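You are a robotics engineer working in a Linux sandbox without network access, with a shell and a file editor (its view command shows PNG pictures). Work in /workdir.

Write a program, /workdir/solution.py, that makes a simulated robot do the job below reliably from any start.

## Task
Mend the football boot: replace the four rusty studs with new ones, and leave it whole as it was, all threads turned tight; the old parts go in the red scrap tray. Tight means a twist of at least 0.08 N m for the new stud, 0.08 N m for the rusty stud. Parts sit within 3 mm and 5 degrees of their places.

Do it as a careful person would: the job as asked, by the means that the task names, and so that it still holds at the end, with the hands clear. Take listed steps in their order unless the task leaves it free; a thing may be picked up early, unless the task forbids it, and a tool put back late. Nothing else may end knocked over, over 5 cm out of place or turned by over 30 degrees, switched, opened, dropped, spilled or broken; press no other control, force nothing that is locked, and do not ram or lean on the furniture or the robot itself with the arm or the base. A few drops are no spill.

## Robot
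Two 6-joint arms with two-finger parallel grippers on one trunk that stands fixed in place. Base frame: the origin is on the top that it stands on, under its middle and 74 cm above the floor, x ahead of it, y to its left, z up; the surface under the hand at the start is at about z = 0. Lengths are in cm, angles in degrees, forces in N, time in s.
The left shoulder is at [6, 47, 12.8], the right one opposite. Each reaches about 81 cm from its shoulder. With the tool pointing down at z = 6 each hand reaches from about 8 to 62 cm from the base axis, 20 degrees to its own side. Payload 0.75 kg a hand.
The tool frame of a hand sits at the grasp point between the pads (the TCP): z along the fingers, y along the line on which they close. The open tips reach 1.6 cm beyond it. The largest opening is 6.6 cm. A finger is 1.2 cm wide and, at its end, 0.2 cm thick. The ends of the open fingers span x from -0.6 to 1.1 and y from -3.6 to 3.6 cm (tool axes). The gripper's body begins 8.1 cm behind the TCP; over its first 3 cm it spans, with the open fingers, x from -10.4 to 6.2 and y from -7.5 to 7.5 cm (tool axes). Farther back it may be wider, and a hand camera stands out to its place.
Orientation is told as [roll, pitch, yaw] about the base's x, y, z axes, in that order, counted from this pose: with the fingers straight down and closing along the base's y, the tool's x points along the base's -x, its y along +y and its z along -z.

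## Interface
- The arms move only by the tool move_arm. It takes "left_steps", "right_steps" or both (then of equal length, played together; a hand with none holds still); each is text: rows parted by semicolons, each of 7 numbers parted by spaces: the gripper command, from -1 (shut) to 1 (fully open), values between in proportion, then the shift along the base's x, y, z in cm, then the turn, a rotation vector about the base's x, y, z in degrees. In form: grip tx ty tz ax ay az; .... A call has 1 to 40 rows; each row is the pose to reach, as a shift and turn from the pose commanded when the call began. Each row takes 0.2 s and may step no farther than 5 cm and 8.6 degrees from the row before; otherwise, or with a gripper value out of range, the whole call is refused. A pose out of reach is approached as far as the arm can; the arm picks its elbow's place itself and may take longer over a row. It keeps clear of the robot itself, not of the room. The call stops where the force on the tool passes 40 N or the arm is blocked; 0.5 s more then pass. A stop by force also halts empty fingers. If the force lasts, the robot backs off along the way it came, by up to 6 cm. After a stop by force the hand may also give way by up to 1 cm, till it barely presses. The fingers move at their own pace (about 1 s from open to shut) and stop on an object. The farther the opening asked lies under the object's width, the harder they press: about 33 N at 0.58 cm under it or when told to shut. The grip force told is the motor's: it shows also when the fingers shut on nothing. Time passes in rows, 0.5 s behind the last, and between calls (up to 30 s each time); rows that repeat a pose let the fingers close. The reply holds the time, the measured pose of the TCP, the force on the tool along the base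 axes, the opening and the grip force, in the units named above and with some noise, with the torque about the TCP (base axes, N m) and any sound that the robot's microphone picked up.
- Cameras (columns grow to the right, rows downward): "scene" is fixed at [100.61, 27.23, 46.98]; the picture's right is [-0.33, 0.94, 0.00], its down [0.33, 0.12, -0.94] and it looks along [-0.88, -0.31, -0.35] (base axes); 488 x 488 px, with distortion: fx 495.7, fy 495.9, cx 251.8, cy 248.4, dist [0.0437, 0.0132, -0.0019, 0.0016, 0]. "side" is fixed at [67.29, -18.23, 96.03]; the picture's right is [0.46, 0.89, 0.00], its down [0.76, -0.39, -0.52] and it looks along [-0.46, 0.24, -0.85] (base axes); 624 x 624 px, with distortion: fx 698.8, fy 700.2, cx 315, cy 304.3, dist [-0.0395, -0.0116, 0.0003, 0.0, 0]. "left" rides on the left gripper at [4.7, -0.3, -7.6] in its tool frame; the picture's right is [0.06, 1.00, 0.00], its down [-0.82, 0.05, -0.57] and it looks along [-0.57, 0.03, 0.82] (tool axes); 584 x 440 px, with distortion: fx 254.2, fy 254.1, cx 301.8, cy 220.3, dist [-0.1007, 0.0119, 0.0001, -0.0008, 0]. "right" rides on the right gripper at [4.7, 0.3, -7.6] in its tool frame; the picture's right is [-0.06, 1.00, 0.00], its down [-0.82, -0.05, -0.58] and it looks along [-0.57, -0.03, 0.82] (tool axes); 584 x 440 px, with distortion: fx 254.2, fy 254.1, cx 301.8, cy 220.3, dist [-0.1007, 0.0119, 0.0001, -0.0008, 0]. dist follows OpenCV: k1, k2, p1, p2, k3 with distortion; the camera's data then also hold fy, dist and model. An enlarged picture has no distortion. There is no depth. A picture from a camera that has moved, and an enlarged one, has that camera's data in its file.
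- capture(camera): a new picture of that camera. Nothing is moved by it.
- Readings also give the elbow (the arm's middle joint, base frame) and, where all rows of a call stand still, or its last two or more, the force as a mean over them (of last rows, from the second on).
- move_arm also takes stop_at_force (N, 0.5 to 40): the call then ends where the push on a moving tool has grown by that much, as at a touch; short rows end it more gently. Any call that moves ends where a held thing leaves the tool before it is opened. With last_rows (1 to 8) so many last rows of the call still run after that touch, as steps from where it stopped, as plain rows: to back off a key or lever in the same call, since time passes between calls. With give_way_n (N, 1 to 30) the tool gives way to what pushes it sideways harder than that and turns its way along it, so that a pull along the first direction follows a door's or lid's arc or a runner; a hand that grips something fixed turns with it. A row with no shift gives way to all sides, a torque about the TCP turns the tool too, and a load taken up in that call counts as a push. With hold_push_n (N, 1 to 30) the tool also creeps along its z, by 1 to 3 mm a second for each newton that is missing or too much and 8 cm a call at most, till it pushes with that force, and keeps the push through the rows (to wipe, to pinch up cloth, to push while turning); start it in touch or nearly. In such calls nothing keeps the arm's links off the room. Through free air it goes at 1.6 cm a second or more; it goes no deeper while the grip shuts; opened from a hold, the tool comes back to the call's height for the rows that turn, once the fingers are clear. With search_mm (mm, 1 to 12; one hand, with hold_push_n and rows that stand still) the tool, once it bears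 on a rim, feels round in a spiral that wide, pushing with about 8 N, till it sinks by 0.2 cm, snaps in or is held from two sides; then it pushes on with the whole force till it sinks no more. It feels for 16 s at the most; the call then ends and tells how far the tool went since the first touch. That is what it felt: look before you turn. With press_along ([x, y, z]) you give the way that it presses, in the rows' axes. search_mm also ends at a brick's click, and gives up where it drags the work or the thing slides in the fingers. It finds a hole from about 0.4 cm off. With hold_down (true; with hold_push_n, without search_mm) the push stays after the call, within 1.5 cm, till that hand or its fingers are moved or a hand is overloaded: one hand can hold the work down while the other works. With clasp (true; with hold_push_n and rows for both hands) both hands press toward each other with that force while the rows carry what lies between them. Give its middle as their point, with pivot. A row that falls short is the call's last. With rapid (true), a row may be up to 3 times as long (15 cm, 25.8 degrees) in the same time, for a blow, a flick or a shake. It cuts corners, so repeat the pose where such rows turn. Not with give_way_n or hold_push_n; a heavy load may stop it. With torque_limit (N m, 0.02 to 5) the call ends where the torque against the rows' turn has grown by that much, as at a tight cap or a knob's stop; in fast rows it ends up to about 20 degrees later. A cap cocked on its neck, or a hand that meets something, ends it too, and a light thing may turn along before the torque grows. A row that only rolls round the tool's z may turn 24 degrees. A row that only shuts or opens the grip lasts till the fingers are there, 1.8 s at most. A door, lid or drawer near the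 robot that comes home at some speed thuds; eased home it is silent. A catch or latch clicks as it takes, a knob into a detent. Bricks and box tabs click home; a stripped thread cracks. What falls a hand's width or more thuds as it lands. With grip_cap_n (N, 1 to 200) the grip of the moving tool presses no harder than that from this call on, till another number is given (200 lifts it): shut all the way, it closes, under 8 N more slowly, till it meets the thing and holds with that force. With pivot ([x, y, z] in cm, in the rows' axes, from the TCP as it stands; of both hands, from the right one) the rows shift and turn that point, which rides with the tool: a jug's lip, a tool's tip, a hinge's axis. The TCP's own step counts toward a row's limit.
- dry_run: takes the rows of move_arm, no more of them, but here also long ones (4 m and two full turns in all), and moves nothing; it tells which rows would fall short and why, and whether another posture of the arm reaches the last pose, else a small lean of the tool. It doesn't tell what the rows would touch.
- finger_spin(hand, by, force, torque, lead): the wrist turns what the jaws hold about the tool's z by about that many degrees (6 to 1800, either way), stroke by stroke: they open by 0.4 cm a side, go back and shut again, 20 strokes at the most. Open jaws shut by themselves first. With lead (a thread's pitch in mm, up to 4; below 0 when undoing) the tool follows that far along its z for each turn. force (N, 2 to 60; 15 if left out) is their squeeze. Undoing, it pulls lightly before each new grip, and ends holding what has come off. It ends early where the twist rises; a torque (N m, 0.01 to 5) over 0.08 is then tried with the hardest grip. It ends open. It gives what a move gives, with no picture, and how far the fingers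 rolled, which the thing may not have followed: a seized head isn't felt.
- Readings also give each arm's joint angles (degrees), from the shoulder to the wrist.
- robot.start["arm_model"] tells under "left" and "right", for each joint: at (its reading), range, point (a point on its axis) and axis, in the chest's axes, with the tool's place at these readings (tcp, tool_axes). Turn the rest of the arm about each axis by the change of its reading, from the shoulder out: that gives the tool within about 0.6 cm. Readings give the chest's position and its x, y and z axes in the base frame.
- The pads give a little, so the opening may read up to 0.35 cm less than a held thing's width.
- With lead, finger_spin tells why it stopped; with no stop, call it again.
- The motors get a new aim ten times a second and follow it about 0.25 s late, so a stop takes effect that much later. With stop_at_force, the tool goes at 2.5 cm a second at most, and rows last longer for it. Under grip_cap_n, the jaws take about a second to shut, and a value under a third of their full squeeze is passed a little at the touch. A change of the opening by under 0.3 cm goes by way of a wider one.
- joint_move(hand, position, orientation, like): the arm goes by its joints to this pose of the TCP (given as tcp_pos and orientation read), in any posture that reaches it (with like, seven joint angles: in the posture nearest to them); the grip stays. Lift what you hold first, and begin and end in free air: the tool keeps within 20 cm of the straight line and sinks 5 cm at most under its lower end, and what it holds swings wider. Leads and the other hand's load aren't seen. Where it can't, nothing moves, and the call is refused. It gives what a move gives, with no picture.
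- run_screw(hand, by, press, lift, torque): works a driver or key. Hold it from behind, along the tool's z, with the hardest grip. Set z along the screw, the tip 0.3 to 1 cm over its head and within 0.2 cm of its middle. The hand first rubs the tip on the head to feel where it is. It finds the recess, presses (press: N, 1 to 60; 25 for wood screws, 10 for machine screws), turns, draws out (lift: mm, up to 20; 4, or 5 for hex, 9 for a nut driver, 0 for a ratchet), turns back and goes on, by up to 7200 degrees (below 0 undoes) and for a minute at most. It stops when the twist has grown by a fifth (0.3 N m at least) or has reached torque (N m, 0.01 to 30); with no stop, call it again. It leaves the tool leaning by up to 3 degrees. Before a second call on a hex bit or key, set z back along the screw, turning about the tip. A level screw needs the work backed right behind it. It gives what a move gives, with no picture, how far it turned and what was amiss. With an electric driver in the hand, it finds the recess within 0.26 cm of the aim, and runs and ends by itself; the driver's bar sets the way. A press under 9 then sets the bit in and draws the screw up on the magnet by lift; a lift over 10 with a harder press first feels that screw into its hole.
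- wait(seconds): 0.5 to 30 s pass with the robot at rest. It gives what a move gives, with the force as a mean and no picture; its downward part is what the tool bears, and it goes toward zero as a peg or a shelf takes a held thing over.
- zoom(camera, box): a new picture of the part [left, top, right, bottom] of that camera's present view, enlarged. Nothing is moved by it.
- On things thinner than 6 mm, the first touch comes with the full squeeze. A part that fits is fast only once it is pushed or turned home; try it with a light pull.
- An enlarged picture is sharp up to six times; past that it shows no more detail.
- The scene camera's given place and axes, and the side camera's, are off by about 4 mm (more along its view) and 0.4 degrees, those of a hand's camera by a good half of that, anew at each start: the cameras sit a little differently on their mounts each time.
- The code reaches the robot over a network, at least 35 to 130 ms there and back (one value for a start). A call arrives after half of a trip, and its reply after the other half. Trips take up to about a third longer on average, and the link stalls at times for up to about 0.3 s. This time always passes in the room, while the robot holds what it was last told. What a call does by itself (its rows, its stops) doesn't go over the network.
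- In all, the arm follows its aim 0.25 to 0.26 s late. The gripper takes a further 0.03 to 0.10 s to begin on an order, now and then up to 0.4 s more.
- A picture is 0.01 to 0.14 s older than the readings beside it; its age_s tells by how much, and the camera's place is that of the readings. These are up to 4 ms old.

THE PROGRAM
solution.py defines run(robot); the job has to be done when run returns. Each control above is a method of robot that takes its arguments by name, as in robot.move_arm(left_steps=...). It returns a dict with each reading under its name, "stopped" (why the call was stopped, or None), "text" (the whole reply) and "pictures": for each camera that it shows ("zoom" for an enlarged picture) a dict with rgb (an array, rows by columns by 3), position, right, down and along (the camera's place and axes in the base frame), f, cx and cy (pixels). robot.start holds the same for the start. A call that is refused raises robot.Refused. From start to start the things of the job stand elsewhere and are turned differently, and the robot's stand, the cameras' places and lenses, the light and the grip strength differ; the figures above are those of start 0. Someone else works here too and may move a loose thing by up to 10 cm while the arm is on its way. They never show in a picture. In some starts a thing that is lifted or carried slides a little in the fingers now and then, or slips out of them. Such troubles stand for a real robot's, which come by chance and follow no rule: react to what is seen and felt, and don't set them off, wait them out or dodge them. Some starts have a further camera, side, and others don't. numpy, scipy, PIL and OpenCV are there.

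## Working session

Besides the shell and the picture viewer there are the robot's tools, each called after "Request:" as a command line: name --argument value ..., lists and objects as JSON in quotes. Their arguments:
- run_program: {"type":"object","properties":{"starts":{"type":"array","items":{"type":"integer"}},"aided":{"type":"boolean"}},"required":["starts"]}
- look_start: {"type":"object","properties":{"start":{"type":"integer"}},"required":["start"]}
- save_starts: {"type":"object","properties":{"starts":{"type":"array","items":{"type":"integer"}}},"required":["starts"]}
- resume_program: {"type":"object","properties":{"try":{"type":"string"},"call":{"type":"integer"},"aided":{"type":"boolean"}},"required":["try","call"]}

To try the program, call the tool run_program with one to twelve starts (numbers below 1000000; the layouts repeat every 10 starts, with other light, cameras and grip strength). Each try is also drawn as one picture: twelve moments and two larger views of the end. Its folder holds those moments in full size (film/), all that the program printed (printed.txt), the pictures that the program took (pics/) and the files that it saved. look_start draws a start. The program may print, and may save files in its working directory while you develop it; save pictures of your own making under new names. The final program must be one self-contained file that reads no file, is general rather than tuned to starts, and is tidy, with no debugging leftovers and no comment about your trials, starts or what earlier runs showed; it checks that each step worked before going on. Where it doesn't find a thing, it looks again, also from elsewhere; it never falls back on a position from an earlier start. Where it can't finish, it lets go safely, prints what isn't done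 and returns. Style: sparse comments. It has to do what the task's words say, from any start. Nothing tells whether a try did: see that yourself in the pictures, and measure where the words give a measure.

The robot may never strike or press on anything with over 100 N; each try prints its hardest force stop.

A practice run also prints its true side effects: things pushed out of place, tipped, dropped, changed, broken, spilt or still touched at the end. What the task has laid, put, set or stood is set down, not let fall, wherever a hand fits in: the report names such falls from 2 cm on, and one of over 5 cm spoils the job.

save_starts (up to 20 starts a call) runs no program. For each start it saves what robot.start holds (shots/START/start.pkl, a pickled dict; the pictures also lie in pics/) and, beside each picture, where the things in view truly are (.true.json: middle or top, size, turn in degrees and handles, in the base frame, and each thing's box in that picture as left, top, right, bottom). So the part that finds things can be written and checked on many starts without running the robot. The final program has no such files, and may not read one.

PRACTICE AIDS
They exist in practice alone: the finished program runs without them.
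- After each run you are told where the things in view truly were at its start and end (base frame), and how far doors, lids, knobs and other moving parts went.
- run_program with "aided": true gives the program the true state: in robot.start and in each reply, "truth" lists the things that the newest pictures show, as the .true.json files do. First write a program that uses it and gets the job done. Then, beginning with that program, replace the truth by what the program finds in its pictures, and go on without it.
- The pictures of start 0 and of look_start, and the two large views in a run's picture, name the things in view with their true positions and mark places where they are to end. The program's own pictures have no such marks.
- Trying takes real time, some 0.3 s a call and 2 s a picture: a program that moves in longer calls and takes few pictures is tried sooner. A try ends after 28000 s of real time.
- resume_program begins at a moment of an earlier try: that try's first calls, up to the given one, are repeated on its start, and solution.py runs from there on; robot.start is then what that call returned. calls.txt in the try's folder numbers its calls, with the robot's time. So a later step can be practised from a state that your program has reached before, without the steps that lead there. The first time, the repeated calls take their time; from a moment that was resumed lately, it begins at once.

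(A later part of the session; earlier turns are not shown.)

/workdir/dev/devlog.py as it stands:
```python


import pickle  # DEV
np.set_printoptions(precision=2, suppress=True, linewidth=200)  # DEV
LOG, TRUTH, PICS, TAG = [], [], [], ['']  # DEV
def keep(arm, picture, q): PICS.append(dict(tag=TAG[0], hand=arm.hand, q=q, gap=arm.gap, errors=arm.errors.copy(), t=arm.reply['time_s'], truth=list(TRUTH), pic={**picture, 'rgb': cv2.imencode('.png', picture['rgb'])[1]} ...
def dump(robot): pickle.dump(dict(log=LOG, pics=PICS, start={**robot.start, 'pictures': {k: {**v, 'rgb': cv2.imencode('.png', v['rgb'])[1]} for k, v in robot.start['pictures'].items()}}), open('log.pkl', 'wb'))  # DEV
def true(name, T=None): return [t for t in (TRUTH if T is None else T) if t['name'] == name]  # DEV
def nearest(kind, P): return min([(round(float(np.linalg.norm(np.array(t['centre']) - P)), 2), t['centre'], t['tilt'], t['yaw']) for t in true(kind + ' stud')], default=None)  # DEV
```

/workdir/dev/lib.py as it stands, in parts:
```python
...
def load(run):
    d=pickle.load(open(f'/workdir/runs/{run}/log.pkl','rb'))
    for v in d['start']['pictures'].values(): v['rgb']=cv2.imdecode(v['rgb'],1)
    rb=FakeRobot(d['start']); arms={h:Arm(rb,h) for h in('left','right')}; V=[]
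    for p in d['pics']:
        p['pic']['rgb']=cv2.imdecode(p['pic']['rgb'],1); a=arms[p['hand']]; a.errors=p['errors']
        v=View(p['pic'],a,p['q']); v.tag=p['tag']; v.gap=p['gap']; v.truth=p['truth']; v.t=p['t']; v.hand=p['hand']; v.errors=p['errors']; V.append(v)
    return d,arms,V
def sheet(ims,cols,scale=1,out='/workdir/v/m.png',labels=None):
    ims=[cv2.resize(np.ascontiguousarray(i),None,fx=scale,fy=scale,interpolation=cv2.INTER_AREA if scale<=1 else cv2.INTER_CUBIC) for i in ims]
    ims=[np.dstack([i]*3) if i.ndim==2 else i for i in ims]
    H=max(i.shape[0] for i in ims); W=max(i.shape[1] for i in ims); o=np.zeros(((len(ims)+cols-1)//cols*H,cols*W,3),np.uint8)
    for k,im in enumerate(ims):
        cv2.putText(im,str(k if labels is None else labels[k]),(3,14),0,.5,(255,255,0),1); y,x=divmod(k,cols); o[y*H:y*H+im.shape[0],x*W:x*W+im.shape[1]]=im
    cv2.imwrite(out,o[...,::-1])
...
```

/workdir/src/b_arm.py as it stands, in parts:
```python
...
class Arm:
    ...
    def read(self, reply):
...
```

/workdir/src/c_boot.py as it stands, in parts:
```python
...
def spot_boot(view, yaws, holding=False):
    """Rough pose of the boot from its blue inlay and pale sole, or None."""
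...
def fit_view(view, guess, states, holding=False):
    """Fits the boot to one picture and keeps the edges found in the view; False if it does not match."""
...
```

Request:
run_program --starts '[10,11,12,13,14,15,16,17,28,19]' --aided true

```text
start 10: the program crashed; ended at 13 s after 11 calls; force stops 0; side effects: none; picture: runs/020_start10/film.png
truly, at the start (base frame, cm): new stud middle [20.9, 24.9, 1.1], turned 39.0 degrees; new stud middle [34.3, 9.8, 15.1], turned -90.0 degrees; new stud middle [38.3, 25.2, 1.1], turned -61.0 degrees; new stud middle [37.7, 16.6, 1.1], turned -144.0 degrees; new stud middle [29.0, -8.2, 15.1], turned -90.0 degrees; new stud middle [40.6, 32.3, 1.1], turned 68.0 degrees; rusty stud middle [29.7, 9.8, 14.9], turned -90.0 degrees; rusty stud middle [28.8, -2.6, 14.9], turned -90.0 degrees; rusty stud middle [35.5, -2.6, 14.9], turned -90.0 degrees; rusty stud middle [34.9, -8.2, 14.9], turned -90.0 degrees; scrap top [29.2, -26.3, 0.4], turned -83.0 degrees; football boot middle [32.0, -0.7, 7.3], turned -90.0 degrees; red scrap tray middle [29.2, -26.3, 1.2], turned -83.0 degrees; stud board middle [31.0, 27.8, 0.9], turned -90.0 degrees
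truly, at the end (base frame, cm): new stud middle [20.9, 24.9, 1.1], turned 39.0 degrees; new stud middle [34.3, 9.8, 15.1], turned -90.0 degrees; new stud middle [38.3, 25.2, 1.1], turned -61.0 degrees; new stud middle [37.7, 16.6, 1.1], turned -144.0 degrees; new stud middle [29.0, -8.2, 15.1], turned -90.0 degrees; new stud middle [40.6, 32.3, 1.1], turned 68.0 degrees; rusty stud middle [29.7, 9.8, 14.9], turned -90.0 degrees; rusty stud middle [28.8, -2.6, 14.9], turned -90.0 degrees; rusty stud middle [35.5, -2.6, 14.9], turned -90.0 degrees; rusty stud middle [34.9, -8.2, 14.9], turned -90.0 degrees; scrap top [29.2, -26.3, 0.4], turned -83.0 degrees; red scrap tray middle [29.2, -26.3, 1.2], turned -83.0 degrees; football boot middle [32.0, -0.7, 7.3], turned -90.0 degrees; stud board middle [31.0, 27.8, 0.9], turned -90.0 degrees
Traceback (most recent call last):
  File "solution.py", line 989, in run
    try: main(robot)
         ~~~~^^^^^^^
  File "solution.py", line 994, in main
    B.calibrate(a); B.survey(a); print(a.reply['time_s'])
    ~~~~~~~~~~~^^^
  File "solution.py", line 845, in calibrate
    self.find_boot(arm)
    ~~~~~~~~~~~~~~^^^^^
  File "solution.py", line 837, in find_boot
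    raise Trouble('the boot is not to be seen')
<run_path>.Trouble: the boot is not to be seen

start 11: the program crashed; ended at 13 s after 11 calls; force stops 0; side effects: none; picture: runs/020_start11/film.png
truly, at the start (base frame, cm): new stud middle [49.1, 12.7, 1.1], turned 155.0 degrees; new stud middle [39.3, 14.8, 15.1], turned -90.0 degrees; new stud middle [46.8, 36.3, 1.1], turned -33.0 degrees; new stud middle [49.7, 19.1, 1.1], turned 111.0 degrees; new stud middle [34.0, -3.2, 15.1], turned -90.0 degrees; new stud middle [41.9, 32.5, 2.0], turned -160.0 degrees; rusty stud middle [34.7, 14.8, 14.9], turned -90.0 degrees; rusty stud middle [33.8, 2.4, 14.9], turned -90.0 degrees; rusty stud middle [40.5, 2.4, 14.9], turned -90.0 degrees; rusty stud middle [39.9, -3.2, 14.9], turned -90.0 degrees; scrap top [40.2, -26.4, 0.4], turned -78.0 degrees; football boot middle [37.0, 4.3, 7.3], turned -90.0 degrees; stud board middle [36.0, 32.8, 0.9], turned -90.0 degrees; red scrap tray middle [40.2, -26.4, 1.2], turned -78.0 degrees
truly, at the end (base frame, cm): new stud middle [49.1, 12.7, 1.1], turned 155.0 degrees; new stud middle [39.3, 14.8, 15.1], turned -90.0 degrees; new stud middle [46.8, 36.3, 1.1], turned -33.0 degrees; new stud middle [49.7, 19.1, 1.1], turned 111.0 degrees; new stud middle [34.0, -3.2, 15.1], turned -90.0 degrees; new stud middle [41.9, 32.5, 2.0], turned -160.0 degrees; rusty stud middle [34.7, 14.8, 14.9], turned -90.0 degrees; rusty stud middle [33.8, 2.4, 14.9], turned -90.0 degrees; rusty stud middle [40.5, 2.4, 14.9], turned -90.0 degrees; rusty stud middle [39.9, -3.2, 14.9], turned -90.0 degrees; scrap top [40.2, -26.4, 0.4], turned -78.0 degrees; red scrap tray middle [40.2, -26.4, 1.2], turned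 -78.0 degrees; stud board middle [36.0, 32.8, 0.9], turned -90.0 degrees; football boot middle [37.0, 4.3, 7.3], turned -90.0 degrees
Traceback (most recent call last):
  File "solution.py", line 989, in run
    try: main(robot)
         ~~~~^^^^^^^
  File "solution.py", line 994, in main
    B.calibrate(a); B.survey(a); print(a.reply['time_s'])
    ~~~~~~~~~~~^^^
  File "solution.py", line 845, in calibrate
    self.find_boot(arm)
    ~~~~~~~~~~~~~~^^^^^
  File "solution.py", line 837, in find_boot
    raise Trouble('the boot is not to be seen')
<run_path>.Trouble: the boot is not to be seen

start 12: the program crashed; ended at 12 s after 11 calls; force stops 0; side effects: none; picture: runs/020_start12/film.png
truly, at the start (base frame, cm): new stud middle [39.2, 30.2, 1.1], turned -96.0 degrees; new stud middle [34.3, 9.8, 15.1], turned -90.0 degrees; new stud middle [44.8, 3.6, 1.1], turned 135.0 degrees; new stud middle [43.1, 24.1, 1.1], turned 146.0 degrees; new stud middle [29.0, -8.2, 15.1], turned -90.0 degrees; new stud middle [35.2, 39.8, 1.1], turned -97.0 degrees; rusty stud middle [29.7, 9.8, 14.9], turned -90.0 degrees; rusty stud middle [28.8, -2.6, 14.9], turned -90.0 degrees; rusty stud middle [35.5, -2.6, 14.9], turned -90.0 degrees; rusty stud middle [34.9, -8.2, 14.9], turned -90.0 degrees; scrap top [28.7, -24.5, 0.4], turned -89.0 degrees; football boot middle [32.0, -0.7, 7.3], turned -90.0 degrees; stud board middle [31.0, 27.8, 0.9], turned -90.0 degrees; red scrap tray middle [28.7, -24.5, 1.2], turned -89.0 degrees
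truly, at the end (base frame, cm): new stud middle [39.2, 30.2, 1.1], turned -96.0 degrees; new stud middle [34.3, 9.8, 15.1], turned -90.0 degrees; new stud middle [44.8, 3.6, 1.1], turned 135.0 degrees; new stud middle [43.1, 24.1, 1.1], turned 146.0 degrees; new stud middle [29.0, -8.2, 15.1], turned -90.0 degrees; new stud middle [35.2, 39.8, 1.1], turned -97.0 degrees; rusty stud middle [29.7, 9.8, 14.9], turned -90.0 degrees; rusty stud middle [28.8, -2.6, 14.9], turned -90.0 degrees; rusty stud middle [35.5, -2.6, 14.9], turned -90.0 degrees; rusty stud middle [34.9, -8.2, 14.9], turned -90.0 degrees; scrap top [28.7, -24.5, 0.4], turned -89.0 degrees; red scrap tray middle [28.7, -24.5, 1.2], turned -89.0 degrees; football boot middle [32.0, -0.7, 7.3], turned -90.0 degrees; stud board middle [31.0, 27.8, 0.9], turned -90.0 degrees
Traceback (most recent call last):
  File "solution.py", line 989, in run
    try: main(robot)
         ~~~~^^^^^^^
  File "solution.py", line 994, in main
    B.calibrate(a); B.survey(a); print(a.reply['time_s'])
    ~~~~~~~~~~~^^^
  File "solution.py", line 845, in calibrate
    self.find_boot(arm)
    ~~~~~~~~~~~~~~^^^^^
  File "solution.py", line 837, in find_boot
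    raise Trouble('the boot is not to be seen')
<run_path>.Trouble: the boot is not to be seen

start 13: the program ran to its end; ended at 185 s after 195 calls; force stops 0; side effects: none; picture: runs/020_start13/film.png
truly, at the start (base frame, cm): new stud middle [39.2, 40.7, 1.1], turned -119.0 degrees; new stud middle [34.3, 9.8, 15.1], turned -90.0 degrees; new stud middle [35.5, 17.2, 1.1], turned 30.0 degrees; new stud middle [39.0, 18.4, 1.1], turned -176.0 degrees; new stud middle [29.0, -8.2, 15.1], turned -90.0 degrees; new stud middle [44.3, -6.2, 1.1], turned -15.0 degrees; rusty stud middle [29.7, 9.8, 14.9], turned -90.0 degrees; rusty stud middle [28.8, -2.6, 14.9], turned -90.0 degrees; rusty stud middle [35.5, -2.6, 14.9], turned -90.0 degrees; rusty stud middle [34.9, -8.2, 14.9], turned -90.0 degrees; scrap top [28.4, -26.9, 0.4], turned -79.0 degrees; football boot middle [32.0, -0.7, 7.3], turned -90.0 degrees; stud board middle [31.0, 27.8, 0.9], turned -90.0 degrees; red scrap tray middle [28.4, -26.9, 1.2], turned -79.0 degrees
truly, at the end (base frame, cm): new stud middle [39.2, 40.7, 1.1], turned -119.0 degrees; new stud middle [34.3, 9.8, 15.1], turned -90.0 degrees; new stud middle [35.5, 17.2, 1.1], turned 30.0 degrees; new stud middle [39.0, 18.4, 1.1], turned -176.0 degrees; new stud middle [29.0, -8.2, 15.1], turned -90.0 degrees; new stud middle [44.3, -6.2, 1.1], turned -15.0 degrees; rusty stud middle [29.7, 9.8, 14.9], turned -90.0 degrees; rusty stud middle [28.8, -2.6, 14.9], turned -90.0 degrees; rusty stud middle [35.5, -2.6, 14.9], turned -90.0 degrees; rusty stud middle [34.9, -8.2, 14.9], turned -90.0 degrees; scrap top [28.4, -26.9, 0.4], turned -79.0 degrees; football boot middle [32.0, -0.7, 7.3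], turned -90.0 degrees; stud board middle [31.0, 27.8, 0.9], turned -90.0 degrees; red sock middle [48.8, 0.6, -10.7], its own corners (two of the hem, then the upper outer ends) [[61.6, 14.1, -10.4], [41.8, 5.4, -10.8], [40.4, -17.0, -10.7], [47.9, -17.0, -10.4]], the middle of its top edge [51.1, 2.5, -10.8], 100% lying open; white polishing cloth middle [54.3, 39.9, -13.5], its own corners [[53.6, 31.2, -25.6], [54.7, 43.4, -25.9], [59.1, 45.0, -0.3], [53.6, 37.6, -0.5]], 10% lying open; red scrap tray middle [28.4, -26.9, 1.2], turned -79.0 degrees
calibrated right 11 [-0.43 -0.34 -0.16  1.24 -0.49  1.71 -0.02 -0.05 -0.22  0.13 -0.   -0.53 -0.15  0.14  0.01] [32.32 -0.64  0.    0.    0.   -0.13] [0.54 0.25 0.35 0.55 0.31 0.56 0.52 0.36 0.44 0.35 0.24] ['rusty', 'new', 'rusty', 'rusty', 'new', 'rusty']
  stock None [ 28.7  -26.85  10.5 ] [('new', array([44.7 , -5.74]), np.float64(1.4)), ('new', array([ 26.04, -11.54]), np.float64(1.2)), ('new', array([39.23, 19.  ]), np.float64(1.2)), ('new', array([35.83, 17.85]), 0.77), ('rusty', array([ 34.5 , -33.18]), np.float64(0.7))]
53.6
calibrated left 11 [ 0.03 -0.18 -0.09 -0.03 -1.09  0.1  -0.08  0.15  0.02  0.28  0.03 -0.41 -0.01 -0.21 -0.01] [32.32 -0.52  0.    0.    0.    0.02] [0.6  0.48 0.59 0.38 0.51 0.43 0.53 0.39 0.71 0.44 0.76] ['rusty', 'new', 'rusty', 'rusty', 'new', 'rusty']
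  stock [31.4  28.05  1.5 ] [ 28.7  -26.85  10.5 ] [('new', array([39.38, 18.67]), np.float64(1.3)), ('new', array([35.85, 17.55]), np.float64(1.3)), ('new', array([38.69, 11.4 ]), np.float64(0.87)), ('new', array([39.58, 41.24]), np.float64(1.2)), ('new', array([44.79, -6.52]), np.float64(1.2)), ('new', array([38.79,  9.55]), np.float64(0.6)), ('rusty', array([ 23.91, -19.57]), 0.77), ('new', array([ 26.04, -11.54]), np.float64(1.2)), ('rusty', array([ 34.5 , -33.18]), np.float64(0.7))]
108.5
  inspect left new [39.35 18.63  0.98] tilt 0 0 match 0.74 [(0.81, 0), (0.58, 111), (0.57, 111), (0.46, 90)] (0.43, [39.0, 18.4, 1.1], 0, -176.0)
  inspect left new [35.88 17.42  0.94] tilt 0 0 match 0.78 [(0.81, 0), (0.55, 111), (0.53, 111), (0.5, 90)] (0.46, [35.5, 17.2, 1.1], 0, 30.0)
  inspect left new [39.57 40.86  1.  ] tilt 0 0 match 0.73 [(0.81, 0), (0.68, 111), (0.58, 111), (0.47, 90)] (0.41, [39.2, 40.7, 1.1], 0, -119.0)
  inspect right new [44.7  -6.11  1.14] tilt 0 0 match 0.69 [(0.75, 0), (0.64, 111), (0.52, 111), (0.43, 90)] (0.41, [44.3, -6.2, 1.1], 0, -15.0)
  inspect right new [ 28.82 -12.18   2.57] tilt 111 -145 match 1.16 [(2.02, 111), (2.02, 111), (1.99, 180), (1.99, 90)] (13.15, [29.0, -8.2, 15.1], 0, -90.0)
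  inspect left new [38.66  8.92  0.99] tilt 90 77 match 0.88 [(1.44, 90), (1.35, 90), (1.34, 180), (1.3, 111)] (8.87, [35.5, 17.2, 1.1], 0, 30.0)
184.6

start 14: the program crashed; ended at 12 s after 11 calls; force stops 0; side effects: none; picture: runs/020_start14/film.png
truly, at the start (base frame, cm): new stud middle [43.9, 28.6, 1.1], turned 97.0 degrees; new stud middle [39.3, 14.8, 15.1], turned -90.0 degrees; new stud middle [42.7, 19.5, 0.9], turned -151.0 degrees; new stud middle [26.4, 28.6, 0.9], turned 91.0 degrees; new stud middle [34.0, -3.2, 15.1], turned -90.0 degrees; new stud middle [48.5, 24.6, 1.1], turned -2.0 degrees; rusty stud middle [34.7, 14.8, 14.9], turned -90.0 degrees; rusty stud middle [33.8, 2.4, 14.9], turned -90.0 degrees; rusty stud middle [40.5, 2.4, 14.9], turned -90.0 degrees; rusty stud middle [39.9, -3.2, 14.9], turned -90.0 degrees; scrap top [39.9, -25.2, 0.4], turned -87.0 degrees; football boot middle [37.0, 4.3, 7.3], turned -90.0 degrees; stud board middle [36.0, 32.8, 0.9], turned -90.0 degrees; red scrap tray middle [39.9, -25.2, 1.2], turned -87.0 degrees
truly, at the end (base frame, cm): new stud middle [43.9, 28.6, 1.1], turned 97.0 degrees; new stud middle [39.3, 14.8, 15.1], turned -90.0 degrees; new stud middle [42.7, 19.5, 0.9], turned -151.0 degrees; new stud middle [26.4, 28.6, 0.9], turned 91.0 degrees; new stud middle [34.0, -3.2, 15.1], turned -90.0 degrees; new stud middle [48.5, 24.6, 1.1], turned -2.0 degrees; rusty stud middle [34.7, 14.8, 14.9], turned -90.0 degrees; rusty stud middle [33.8, 2.4, 14.9], turned -90.0 degrees; rusty stud middle [40.5, 2.4, 14.9], turned -90.0 degrees; rusty stud middle [39.9, -3.2, 14.9], turned -90.0 degrees; scrap top [39.9, -25.2, 0.4], turned -87.0 degrees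; red scrap tray middle [39.9, -25.2, 1.2], turned -87.0 degrees; stud board middle [36.0, 32.8, 0.9], turned -90.0 degrees; football boot middle [37.0, 4.3, 7.3], turned -90.0 degrees
Traceback (most recent call last):
  File "solution.py", line 989, in run
    try: main(robot)
         ~~~~^^^^^^^
  File "solution.py", line 994, in main
    B.calibrate(a); B.survey(a); print(a.reply['time_s'])
    ~~~~~~~~~~~^^^
  File "solution.py", line 845, in calibrate
    self.find_boot(arm)
    ~~~~~~~~~~~~~~^^^^^
  File "solution.py", line 837, in find_boot
    raise Trouble('the boot is not to be seen')
<run_path>.Trouble: the boot is not to be seen

start 15: the program crashed; ended at 13 s after 11 calls; force stops 0; side effects: none; picture: runs/020_start15/film.png
truly, at the start (base frame, cm): new stud middle [37.0, 41.4, 1.1], turned -39.0 degrees; new stud middle [34.4, 9.8, 15.1], turned -90.0 degrees; new stud middle [18.7, 33.1, 1.1], turned 178.0 degrees; new stud middle [50.0, 26.2, 0.9], turned 169.0 degrees; new stud middle [29.0, -8.2, 15.1], turned -90.0 degrees; new stud middle [43.5, 5.3, 1.1], turned -18.0 degrees; rusty stud middle [29.8, 9.8, 14.9], turned -90.0 degrees; rusty stud middle [28.8, -2.6, 14.9], turned -90.0 degrees; rusty stud middle [35.5, -2.6, 14.9], turned -90.0 degrees; rusty stud middle [34.9, -8.2, 14.9], turned -90.0 degrees; scrap top [35.5, -29.8, 0.4], turned -97.0 degrees; football boot middle [32.0, -0.7, 7.3], turned -90.0 degrees; stud board middle [41.0, 29.2, 0.9], turned -95.0 degrees; red scrap tray middle [35.5, -29.8, 1.2], turned -97.0 degrees
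truly, at the end (base frame, cm): new stud middle [37.0, 41.4, 1.1], turned -39.0 degrees; new stud middle [34.4, 9.8, 15.1], turned -90.0 degrees; new stud middle [18.7, 33.1, 1.1], turned 178.0 degrees; new stud middle [50.0, 26.2, 0.9], turned 169.0 degrees; new stud middle [29.0, -8.2, 15.1], turned -90.0 degrees; new stud middle [43.5, 5.3, 1.1], turned -18.0 degrees; rusty stud middle [29.8, 9.8, 14.9], turned -90.0 degrees; rusty stud middle [28.8, -2.6, 14.9], turned -90.0 degrees; rusty stud middle [35.5, -2.6, 14.9], turned -90.0 degrees; rusty stud middle [34.9, -8.2, 14.9], turned -90.0 degrees; scrap top [35.5, -29.8, 0.4], turned -97.0 degrees; red scrap tray middle [35.5, -29.8, 1.2], turned -97.0 degrees; football boot middle [32.0, -0.7, 7.3], turned -90.0 degrees; stud board middle [41.0, 29.2, 0.9], turned -95.0 degrees
Traceback (most recent call last):
  File "solution.py", line 989, in run
    try: main(robot)
         ~~~~^^^^^^^
  File "solution.py", line 994, in main
    B.calibrate(a); B.survey(a); print(a.reply['time_s'])
    ~~~~~~~~~~~^^^
  File "solution.py", line 845, in calibrate
    self.find_boot(arm)
    ~~~~~~~~~~~~~~^^^^^
  File "solution.py", line 837, in find_boot
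    raise Trouble('the boot is not to be seen')
<run_path>.Trouble: the boot is not to be seen

start 16: the program ran to its end; ended at 186 s after 196 calls; force stops 0; side effects: none; picture: runs/020_start16/film.png
truly, at the start (base frame, cm): new stud middle [36.9, 33.8, 2.0], turned 151.0 degrees; new stud middle [34.4, 9.8, 15.1], turned -90.0 degrees; new stud middle [41.5, 22.9, 1.1], turned 146.0 degrees; new stud middle [43.1, 12.8, 1.1], turned 65.0 degrees; new stud middle [29.0, -8.2, 15.1], turned -90.0 degrees; new stud middle [41.9, 4.8, 1.1], turned -105.0 degrees; rusty stud middle [29.8, 9.8, 14.9], turned -90.0 degrees; rusty stud middle [28.8, -2.6, 14.9], turned -90.0 degrees; rusty stud middle [35.5, -2.6, 14.9], turned -90.0 degrees; rusty stud middle [34.9, -8.2, 14.9], turned -90.0 degrees; scrap top [29.8, -32.1, 0.4], turned -85.0 degrees; football boot middle [32.0, -0.7, 7.3], turned -90.0 degrees; stud board middle [31.0, 27.8, 0.9], turned -90.0 degrees; red scrap tray middle [29.8, -32.1, 1.2], turned -85.0 degrees
truly, at the end (base frame, cm): new stud middle [36.9, 33.8, 2.0], turned 151.0 degrees; new stud middle [34.4, 9.8, 15.1], turned -90.0 degrees; new stud middle [41.5, 22.9, 1.1], turned 146.0 degrees; new stud middle [43.1, 12.8, 1.1], turned 65.0 degrees; new stud middle [29.0, -8.2, 15.1], turned -90.0 degrees; new stud middle [41.9, 4.8, 1.1], turned -105.0 degrees; rusty stud middle [29.8, 9.8, 14.9], turned -90.0 degrees; rusty stud middle [28.8, -2.6, 14.9], turned -90.0 degrees; rusty stud middle [35.5, -2.6, 14.9], turned -90.0 degrees; rusty stud middle [34.9, -8.2, 14.9], turned -90.0 degrees; scrap top [29.8, -32.1, 0.4], turned -85.0 degrees; red scrap tray middle [29.8, -32.1, 1.2],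 turned -85.0 degrees; stud board middle [31.0, 27.8, 0.9], turned -90.0 degrees
calibrated right 11 [ 0.62  0.13  0.13 -1.84  0.89  1.67  0.06  0.13 -0.05  0.1  -0.07  0.1   0.1   0.09  0.02] [31.63 -0.71  0.    0.    0.    0.02] [0.8  1.18 0.6  0.62 0.6  0.94 0.52 0.74 0.73 0.48 0.66] ['rusty', 'new', 'rusty', 'rusty', 'new', 'rusty']
  stock None [ 29.3  -31.95   6.  ] [('new', array([ 25.91, -11.86]), np.float64(1.05)), ('new', array([41.44,  5.33]), np.float64(1.2)), ('new', array([42.68, 13.41]), np.float64(1.2)), ('new', array([ 12.15, -52.01]), np.float64(0.6)), ('new', array([40.89, 23.35]), 0.77), ('rusty', array([ 34.24, -38.94]), np.float64(0.6))]
54.9
calibrated left 11 [ 0.66  0.15  0.07 -1.65 -2.54 -3.91 -0.21  0.36  0.15 -0.49  0.09  0.82 -0.05 -0.3   0.01] [32.53 -0.27  0.    0.    0.    0.17] [0.48 0.55 0.69 0.54 0.49 0.48 0.57 0.38 0.5  0.5  0.5 ] ['rusty', 'new', 'rusty', 'rusty', 'new', 'rusty']
  stock [31.55 28.2   1.5 ] [ 29.3  -31.95   6.  ] [('new', array([42.5 ,  4.84]), np.float64(1.4)), ('new', array([43.73, 13.04]), np.float64(1.4)), ('new', array([41.98, 23.09]), np.float64(1.3)), ('new', array([37.62, 34.42]), np.float64(1.2)), ('new', array([ 25.91, -11.86]), np.float64(1.05)), ('new', array([ 12.15, -52.01]), np.float64(0.6)), ('rusty', array([ 34.24, -38.94]), np.float64(0.6))]
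109.9
  inspect left new [42.44  5.16  0.98] tilt 0 0 match 0.65 [(0.72, 0), (0.61, 111), (0.61, 111), (0.44, 90)] (0.66, [41.9, 4.8, 1.1], 0, -105.0)
  inspect left new [43.64 13.23  0.96] tilt 0 0 match 0.71 [(0.78, 0), (0.48, 111), (0.48, 111), (0.33, 90)] (0.71, [43.1, 12.8, 1.1], 0, 65.0)
  inspect left new [42.   23.3   0.95] tilt 0 0 match 0.65 [(0.73, 0), (0.51, 111), (0.48, 111), (0.35, 90)] (0.65, [41.5, 22.9, 1.1], 0, 146.0)
  inspect left new [37.44 34.18  1.9 ] tilt 0 0 match 0.74 [(0.92, 0), (0.74, 111), (0.65, 111), (0.56, 90)] (0.67, [36.9, 33.8, 2.0], 0, 151.0)
  inspect right new [ 27.84 -12.36   1.84] tilt 90 -158 match 1.12 [(2.07, 90), (2.05, 90), (2.03, 180), (1.98, 111)] (13.95, [29.0, -8.2, 15.1], 0, -90.0)
  inspect right new [ 11.85 -54.19   0.62] tilt 90 34 match 0.60 [(0.94, 90), (0.93, 90), (0.9, 180), (0.79, 111)] (51.17, [29.0, -8.2, 15.1], 0, -90.0)
186.2

start 17: the program ran to its end; ended at 176 s after 190 calls; force stops 0; side effects: none; picture: runs/020_start17/film.png
truly, at the start (base frame, cm): new stud middle [42.9, 35.4, 1.1], turned 155.0 degrees; new stud middle [34.3, 9.8, 15.1], turned -90.0 degrees; new stud middle [35.2, 41.8, 1.1], turned -53.0 degrees; new stud middle [40.5, 16.9, 1.1], turned 142.0 degrees; new stud middle [29.0, -8.2, 15.1], turned -90.0 degrees; new stud middle [45.4, 8.7, 1.1], turned 70.0 degrees; rusty stud middle [29.7, 9.8, 14.9], turned -90.0 degrees; rusty stud middle [28.8, -2.6, 14.9], turned -90.0 degrees; rusty stud middle [35.5, -2.6, 14.9], turned -90.0 degrees; rusty stud middle [34.9, -8.2, 14.9], turned -90.0 degrees; scrap top [32.0, -33.3, 0.4], turned -112.0 degrees; football boot middle [32.0, -0.7, 7.3], turned -90.0 degrees; stud board middle [31.0, 27.8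, 0.9], turned -90.0 degrees; red scrap tray middle [32.0, -33.3, 1.2], turned -112.0 degrees
truly, at the end (base frame, cm): new stud middle [42.9, 35.4, 1.1], turned 155.0 degrees; new stud middle [34.3, 9.8, 15.1], turned -90.0 degrees; new stud middle [35.2, 41.8, 1.1], turned -53.0 degrees; new stud middle [40.5, 16.9, 1.1], turned 142.0 degrees; new stud middle [29.0, -8.2, 15.1], turned -90.0 degrees; new stud middle [45.4, 8.7, 1.1], turned 70.0 degrees; rusty stud middle [29.7, 9.8, 14.9], turned -90.0 degrees; rusty stud middle [28.8, -2.6, 14.9], turned -90.0 degrees; rusty stud middle [35.5, -2.6, 14.9], turned -90.0 degrees; rusty stud middle [34.9, -8.2, 14.9], turned -90.0 degrees; scrap top [32.0, -33.3, 0.4], turned -112.0 degrees; red scrap tray middle [32.0, -33.3, 1.2], turned -112.0 degrees; stud board middle [31.0, 27.8, 0.9], turned -90.0 degrees; football boot middle [32.0, -0.7, 7.3], turned -90.0 degrees
calibrated right 11 [-0.04 -0.65  0.12  0.03  1.89  4.47  0.17  0.35 -0.39 -0.    0.08  0.04 -0.   -0.02  0.01] [31.39 -0.39  0.    0.    0.    0.12] [0.59 0.38 0.57 0.51 0.57 0.4  0.41 0.52 0.43 0.53 0.48] ['rusty', 'new', 'rusty', 'rusty', 'new', 'rusty']
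  stock None [ 31.55 -32.85 -22.5 ] [('new', array([45.1 ,  9.53]), np.float64(1.2)), ('new', array([38.04,  5.75]), np.float64(0.6)), ('new', array([ 25.32, -11.25]), np.float64(0.6)), ('new', array([39.93, 17.66]), 0.77), ('rusty', array([ 28.8 , -39.57]), np.float64(1.07)), ('rusty', array([ 24.92, -37.89]), np.float64(0.8)), ('rusty', array([ 33.49, -41.18]), np.float64(1.05))]
56.5
calibrated left 11 [ 0.75  0.55 -0.86 -1.97 -1.46 -2.28 -0.2   0.34 -0.02 -0.02 -0.03  0.26  0.27 -0.03  0.02] [32.6  -0.22  0.    0.    0.    0.06] [0.46 0.56 0.64 0.59 0.63 0.56 0.42 0.43 0.36 0.65 0.73] ['rusty', 'new', 'rusty', 'rusty', 'new', 'rusty']
  stock [31.55 28.2   1.5 ] [ 31.55 -32.85 -22.5 ] [('new', array([41.07, 17.33]), np.float64(1.4)), ('new', array([43.57, 36.01]), np.float64(1.4)), ('new', array([46.08,  8.91]), np.float64(1.3)), ('new', array([35.9 , 42.37]), np.float64(1.2)), ('new', array([38.04,  5.75]), np.float64(0.6)), ('new', array([ 25.32, -11.25]), np.float64(0.6)), ('rusty', array([ 28.8 , -39.57]), np.float64(1.07)), ('rusty', array([ 24.92, -37.89]), np.float64(0.8)), ('rusty', array([ 33.49, -41.18]), np.float64(1.05))]
109.8
  inspect left new [41.1  17.34  0.91] tilt 0 0 match 0.73 [(0.8, 0), (0.54, 111), (0.52, 111), (0.41, 90)] (0.77, [40.5, 16.9, 1.1], 0, 142.0)
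  inspect left new [43.51 35.82  0.89] tilt 0 0 match 0.70 [(0.75, 0), (0.6, 111), (0.55, 111), (0.43, 90)] (0.77, [42.9, 35.4, 1.1], 0, 155.0)
  inspect left new [45.96  9.17  0.92] tilt 0 0 match 0.73 [(0.8, 0), (0.68, 111), (0.53, 111), (0.47, 90)] (0.75, [45.4, 8.7, 1.1], 0, 70.0)
  inspect left new [35.85 42.24  0.91] tilt 0 0 match 0.72 [(0.79, 0), (0.61, 111), (0.53, 111), (0.45, 90)] (0.81, [35.2, 41.8, 1.1], 0, -53.0)
  inspect right rusty [ 23.68 -37.9    1.26] tilt 90 -113 match 0.00 [(-0.0, 90), (-0.0, 90), (-0.0, 111), (-0.0, 111)] (34.56, [34.9, -8.2, 14.9], 0, -90.0)
  inspect right rusty [ 28.02 -40.37   1.02] tilt 0 0 match 0.00 [(-0.0, 0), (-0.0, 90), (-0.0, 111), (-1.22, 90)] (35.71, [34.9, -8.2, 14.9], 0, -90.0)
176.1

start 28: the program ran to its end; ended at 179 s after 189 calls; force stops 0; side effects: none; picture: runs/020_start28/film.png
truly, at the start (base frame, cm): new stud middle [44.5, 25.3, 1.1], turned 13.0 degrees; new stud middle [34.4, 9.8, 15.1], turned -90.0 degrees; new stud middle [39.7, 34.8, 1.1], turned 142.0 degrees; new stud middle [40.6, 28.6, 0.9], turned 97.0 degrees; new stud middle [29.0, -8.2, 15.1], turned -90.0 degrees; new stud middle [39.1, 23.1, 0.9], turned -85.0 degrees; rusty stud middle [29.8, 9.8, 14.9], turned -90.0 degrees; rusty stud middle [28.8, -2.6, 14.9], turned -90.0 degrees; rusty stud middle [35.5, -2.6, 14.9], turned -90.0 degrees; rusty stud middle [34.9, -8.2, 14.9], turned -90.0 degrees; scrap top [35.0, -28.3, 0.4], turned -70.0 degrees; football boot middle [32.0, -0.7, 7.3], turned -90.0 degrees; stud board middle [31.0, 27.8, 0.9], turned -90.0 degrees; red scrap tray middle [35.0, -28.3, 1.2], turned -70.0 degrees
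truly, at the end (base frame, cm): new stud middle [44.5, 25.3, 1.1], turned 13.0 degrees; new stud middle [34.4, 9.8, 15.1], turned -90.0 degrees; new stud middle [39.7, 34.8, 1.1], turned 142.0 degrees; new stud middle [40.6, 28.6, 0.9], turned 97.0 degrees; new stud middle [29.0, -8.2, 15.1], turned -90.0 degrees; new stud middle [39.1, 23.1, 0.9], turned -85.0 degrees; rusty stud middle [29.8, 9.8, 14.9], turned -90.0 degrees; rusty stud middle [28.8, -2.6, 14.9], turned -90.0 degrees; rusty stud middle [35.5, -2.6, 14.9], turned -90.0 degrees; rusty stud middle [34.9, -8.2, 14.9], turned -90.0 degrees; scrap top [35.0, -28.3, 0.4], turned -70.0 degrees; red scrap tray middle [35.0, -28.3, 1.2], turned -70.0 degrees; football boot middle [32.0, -0.7, 7.3], turned -90.0 degrees; stud board middle [31.0, 27.8, 0.9], turned -90.0 degrees
.23 -0.04 -0.22  0.04] [32.24 -0.66  0.    0.    0.   -0.07] [0.71 0.52 0.52 0.32 0.62 0.53 0.54 0.62 0.61 0.31 0.48] ['rusty', 'new', 'rusty', 'rusty', 'new', 'rusty']
  stock None [ 35.3  -28.35  19.5 ] [('new', array([ 26.34, -11.65]), 0.77), ('new', array([  4.77, -36.94]), np.float64(0.6)), ('new', array([39.51, 22.8 ]), 0.77), ('rusty', array([ 30.37, -30.11]), np.float64(1.2)), ('rusty', array([ 28.41, -24.36]), np.float64(1.05)), ('rusty', array([ 42.03, -33.27]), np.float64(1.05)), ('rusty', array([ 29.41, -27.51]), np.float64(1.05)), ('rusty', array([ 31.5 , -33.46]), np.float64(1.3)), ('rusty', array([ 33.28, -36.23]), np.float64(0.6))]
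57.0
calibrated left 11 [ 0.1   0.18  0.29 -0.36  0.48 -4.21  0.05 -0.09  0.23 -0.03  0.06 -0.37 -0.14 -0.03  0.01] [31.73 -0.84  0.    0.    0.    0.03] [0.53 0.43 0.6  0.38 0.54 0.5  0.7  0.42 0.38 0.4  0.81] ['rusty', 'new', 'rusty', 'rusty', 'new', 'rusty']
  stock [30.65 27.6   1.5 ] [ 36.5  -26.85 -30.  ] [('new', array([38.8, 22.9]), np.float64(1.4)), ('new', array([40.01, 28.36]), np.float64(1.73)), ('new', array([39.36, 34.8 ]), np.float64(1.3)), ('new', array([44.29, 25.12]), np.float64(1.3)), ('new', array([ 26.34, -11.65]), 0.77), ('new', array([  4.77, -36.94]), np.float64(0.6)), ('rusty', array([ 30.37, -30.11]), np.float64(1.2)), ('rusty', array([ 28.41, -24.36]), np.float64(1.05)), ('rusty', array([ 42.03, -33.27]), np.float64(1.05)), ('rusty', array([ 29.41, -27.51]), np.float64(1.05)), ('rusty', array([ 31.5 , -33.46]), np.float64(1.3)), ('rusty', array([ 33.28, -36.23]), np.float64(0.6))]
112.7
  inspect left new [40.41 28.45  0.96] tilt 90 -171 match 1.00 [(1.67, 90), (1.47, 180), (1.36, 90), (1.27, 111)] (0.25, [40.6, 28.6, 0.9], 90, 97.0)
  inspect left new [38.52 22.94  1.06] tilt 111 -0 match 1.02 [(0.93, 111), (0.65, 90), (0.53, 90), (0.51, 111)] (0.62, [39.1, 23.1, 0.9], 111, -85.0)
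  inspect left new [39.35 34.72  0.89] tilt 0 0 match 0.76 [(0.83, 0), (0.7, 111), (0.63, 111), (0.54, 90)] (0.41, [39.7, 34.8, 1.1], 0, 142.0)
  inspect left new [44.15 25.22  0.87] tilt 0 0 match 0.75 [(0.81, 0), (0.61, 111), (0.58, 111), (0.45, 90)] (0.42, [44.5, 25.3, 1.1], 0, 13.0)
  inspect right rusty [ 34.16 -38.53  -1.24] tilt 111 -96 match 0.17 [(0.08, 111), (-1.15, 111), (-1.16, 90), (-1.17, 90)] (34.37, [34.9, -8.2, 14.9], 0, -90.0)
  inspect right rusty [ 34.   -39.06  -0.54] tilt 111 -76 match 0.00 [(-0.0, 111), (-1.05, 90), (-1.07, 90), (-1.09, 111)] (34.52, [34.9, -8.2, 14.9], 0, -90.0)
178.7

start 19: the program ran to its end; ended at 198 s after 199 calls; force stops 0; side effects: none; picture: runs/020_start19/film.png
truly, at the start (base frame, cm): new stud middle [41.8, 13.3, 1.1], turned -18.0 degrees; new stud middle [34.3, 9.8, 15.1], turned -90.0 degrees; new stud middle [40.2, 36.8, 1.1], turned -66.0 degrees; new stud middle [42.7, 24.6, 1.1], turned 176.0 degrees; new stud middle [29.0, -8.2, 15.1], turned -90.0 degrees; new stud middle [20.2, 24.5, 1.1], turned -167.0 degrees; rusty stud middle [29.7, 9.8, 14.9], turned -90.0 degrees; rusty stud middle [28.8, -2.6, 14.9], turned -90.0 degrees; rusty stud middle [35.5, -2.6, 14.9], turned -90.0 degrees; rusty stud middle [34.9, -8.2, 14.9], turned -90.0 degrees; scrap top [36.2, -24.4, 0.4], turned -89.0 degrees; football boot middle [32.0, -0.7, 7.3], turned -90.0 degrees; red scrap tray middle [36.2, -24.4, 1.2], turned -89.0 degrees; stud board middle [31.0, 27.8, 0.9], turned -90.0 degrees
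truly, at the end (base frame, cm): new stud middle [41.8, 13.3, 1.1], turned -18.0 degrees; new stud middle [34.3, 9.8, 15.1], turned -90.0 degrees; new stud middle [40.2, 36.8, 1.1], turned -66.0 degrees; new stud middle [42.7, 24.6, 1.1], turned 176.0 degrees; new stud middle [29.0, -8.2, 15.1], turned -90.0 degrees; new stud middle [20.2, 24.5, 1.1], turned -167.0 degrees; rusty stud middle [29.7, 9.8, 14.9], turned -90.0 degrees; rusty stud middle [28.8, -2.6, 14.9], turned -90.0 degrees; rusty stud middle [35.5, -2.6, 14.9], turned -90.0 degrees; rusty stud middle [34.9, -8.2, 14.9], turned -90.0 degrees; scrap top [36.2, -24.4, 0.4], turned -89.0 degrees; red scrap tray middle [36.2, -24.4, 1.2], turned -89.0 degrees; football boot middle [32.0, -0.7, 7.3], turned -90.0 degrees; stud board middle [31.0, 27.8, 0.9], turned -90.0 degrees
calibrated right 11 [ 0.45  0.39  0.08 -1.32  1.71  1.26  0.11  0.22  0.16 -0.31 -0.06  0.08 -0.03 -0.12  0.01] [31.36 -0.48  0.    0.    0.    0.16] [0.8  0.45 0.62 0.49 0.34 0.58 0.66 0.67 0.52 0.53 0.46] ['rusty', 'new', 'rusty', 'rusty', 'new', 'rusty']
  stock [30.2  27.75 -1.5 ] [ 35.45 -24.15   1.5 ] [('new', array([40.98, 14.06]), np.float64(1.2)), ('new', array([ 25.73, -11.75]), np.float64(0.6)), ('rusty', array([ 40.27, -17.41]), np.float64(0.9))]
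57.6
calibrated left 11 [-0.06 -0.29 -0.03  0.21 -1.   -2.2  -0.07  0.12 -0.03 -0.08  0.07 -0.42 -0.08 -0.12  0.  ] [32.28 -0.5   0.    0.    0.    0.01] [0.71 0.52 0.56 0.61 0.55 0.46 0.46 0.52 0.46 0.72 0.61] ['rusty', 'new', 'rusty', 'rusty', 'new', 'rusty']
  stock [31.25 28.05  1.5 ] [ 35.45 -24.15   1.5 ] [('new', array([42.26, 13.29]), np.float64(1.4)), ('new', array([20.39, 24.74]), np.float64(1.4)), ('new', array([43.13, 24.76]), np.float64(1.3)), ('new', array([40.62, 37.15]), np.float64(1.3)), ('new', array([25.62, -4.07]), 0.77), ('rusty', array([ 40.97, -16.44]), 0.77), ('new', array([ 25.73, -11.75]), np.float64(0.6))]
113.6
  inspect left new [42.15 13.55  1.02] tilt 0 0 match 0.73 [(0.8, 0), (0.61, 111), (0.52, 111), (0.39, 90)] (0.43, [41.8, 13.3, 1.1], 0, -18.0)
  inspect left new [20.56 24.74  0.94] tilt 0 0 match 0.74 [(0.8, 0), (0.68, 111), (0.68, 111), (0.48, 90)] (0.46, [20.2, 24.5, 1.1], 0, -167.0)
  inspect left new [43.05 24.83  1.02] tilt 0 0 match 0.74 [(0.82, 0), (0.61, 111), (0.57, 111), (0.46, 90)] (0.42, [42.7, 24.6, 1.1], 0, 176.0)
  inspect left new [40.53 36.99  1.03] tilt 0 0 match 0.74 [(0.81, 0), (0.69, 111), (0.58, 111), (0.51, 90)] (0.39, [40.2, 36.8, 1.1], 0, -66.0)
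  inspect right new [24.54 -4.86  4.4 ] tilt 111 89 match 1.22 [(2.34, 111), (1.82, 90), (1.78, 111), (1.75, 180)] (12.07, [29.0, -8.2, 15.1], 0, -90.0)
  inspect right rusty [ 39.44 -17.     0.53] tilt 111 -21 match -0.45 [(-1.03, 111), (-1.06, 90), (-1.08, 90), (-1.15, 111)] (17.45, [34.9, -8.2, 14.9], 0, -90.0)
197.8
```

```bash
cd /workdir; cat > dev/t8.py <<'E'
exec(open('dev/lib.py').read())
ims=[]
for run in ('020_start10','020_start11'):
    d,arms,V=load(run)
    for v in V:
        g=spot_boot(v,range(-180,180,6)); ok=g is not None and fit_view(v,g,[None]*6)
        print(run,g,ok,getattr(v,'boot',None),len(v.edges[0]) if g is not None else '',v.edges[4] if g is not None else ''); ims.append(v.rgb)
d,arms,V=load('020_start13'); S=[v for v in V if v.tag=='stud']; ims+=[S[12].rgb,S[15].rgb]
d,arms,V=load('020_start28'); S=[v for v in V if v.tag=='survey']; ims+=[S[2].rgb,S[4].rgb]
sheet(ims,4,.6)
E
python3 dev/t8.py
```

```text
020_start10 None False None  
020_start10 [32.  0.  0.  0.  0.  0.] False [32.08  0.06  0.11  0.49 -0.18 -0.93] 14 1.0
020_start10 [31.7  0.   0.   0.   0.  -6. ] False [31.73  0.07  0.03  0.02  0.01 -4.86] 4 1.0
020_start11 None False None  
020_start11 None False None  
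020_start11 None False None  
```

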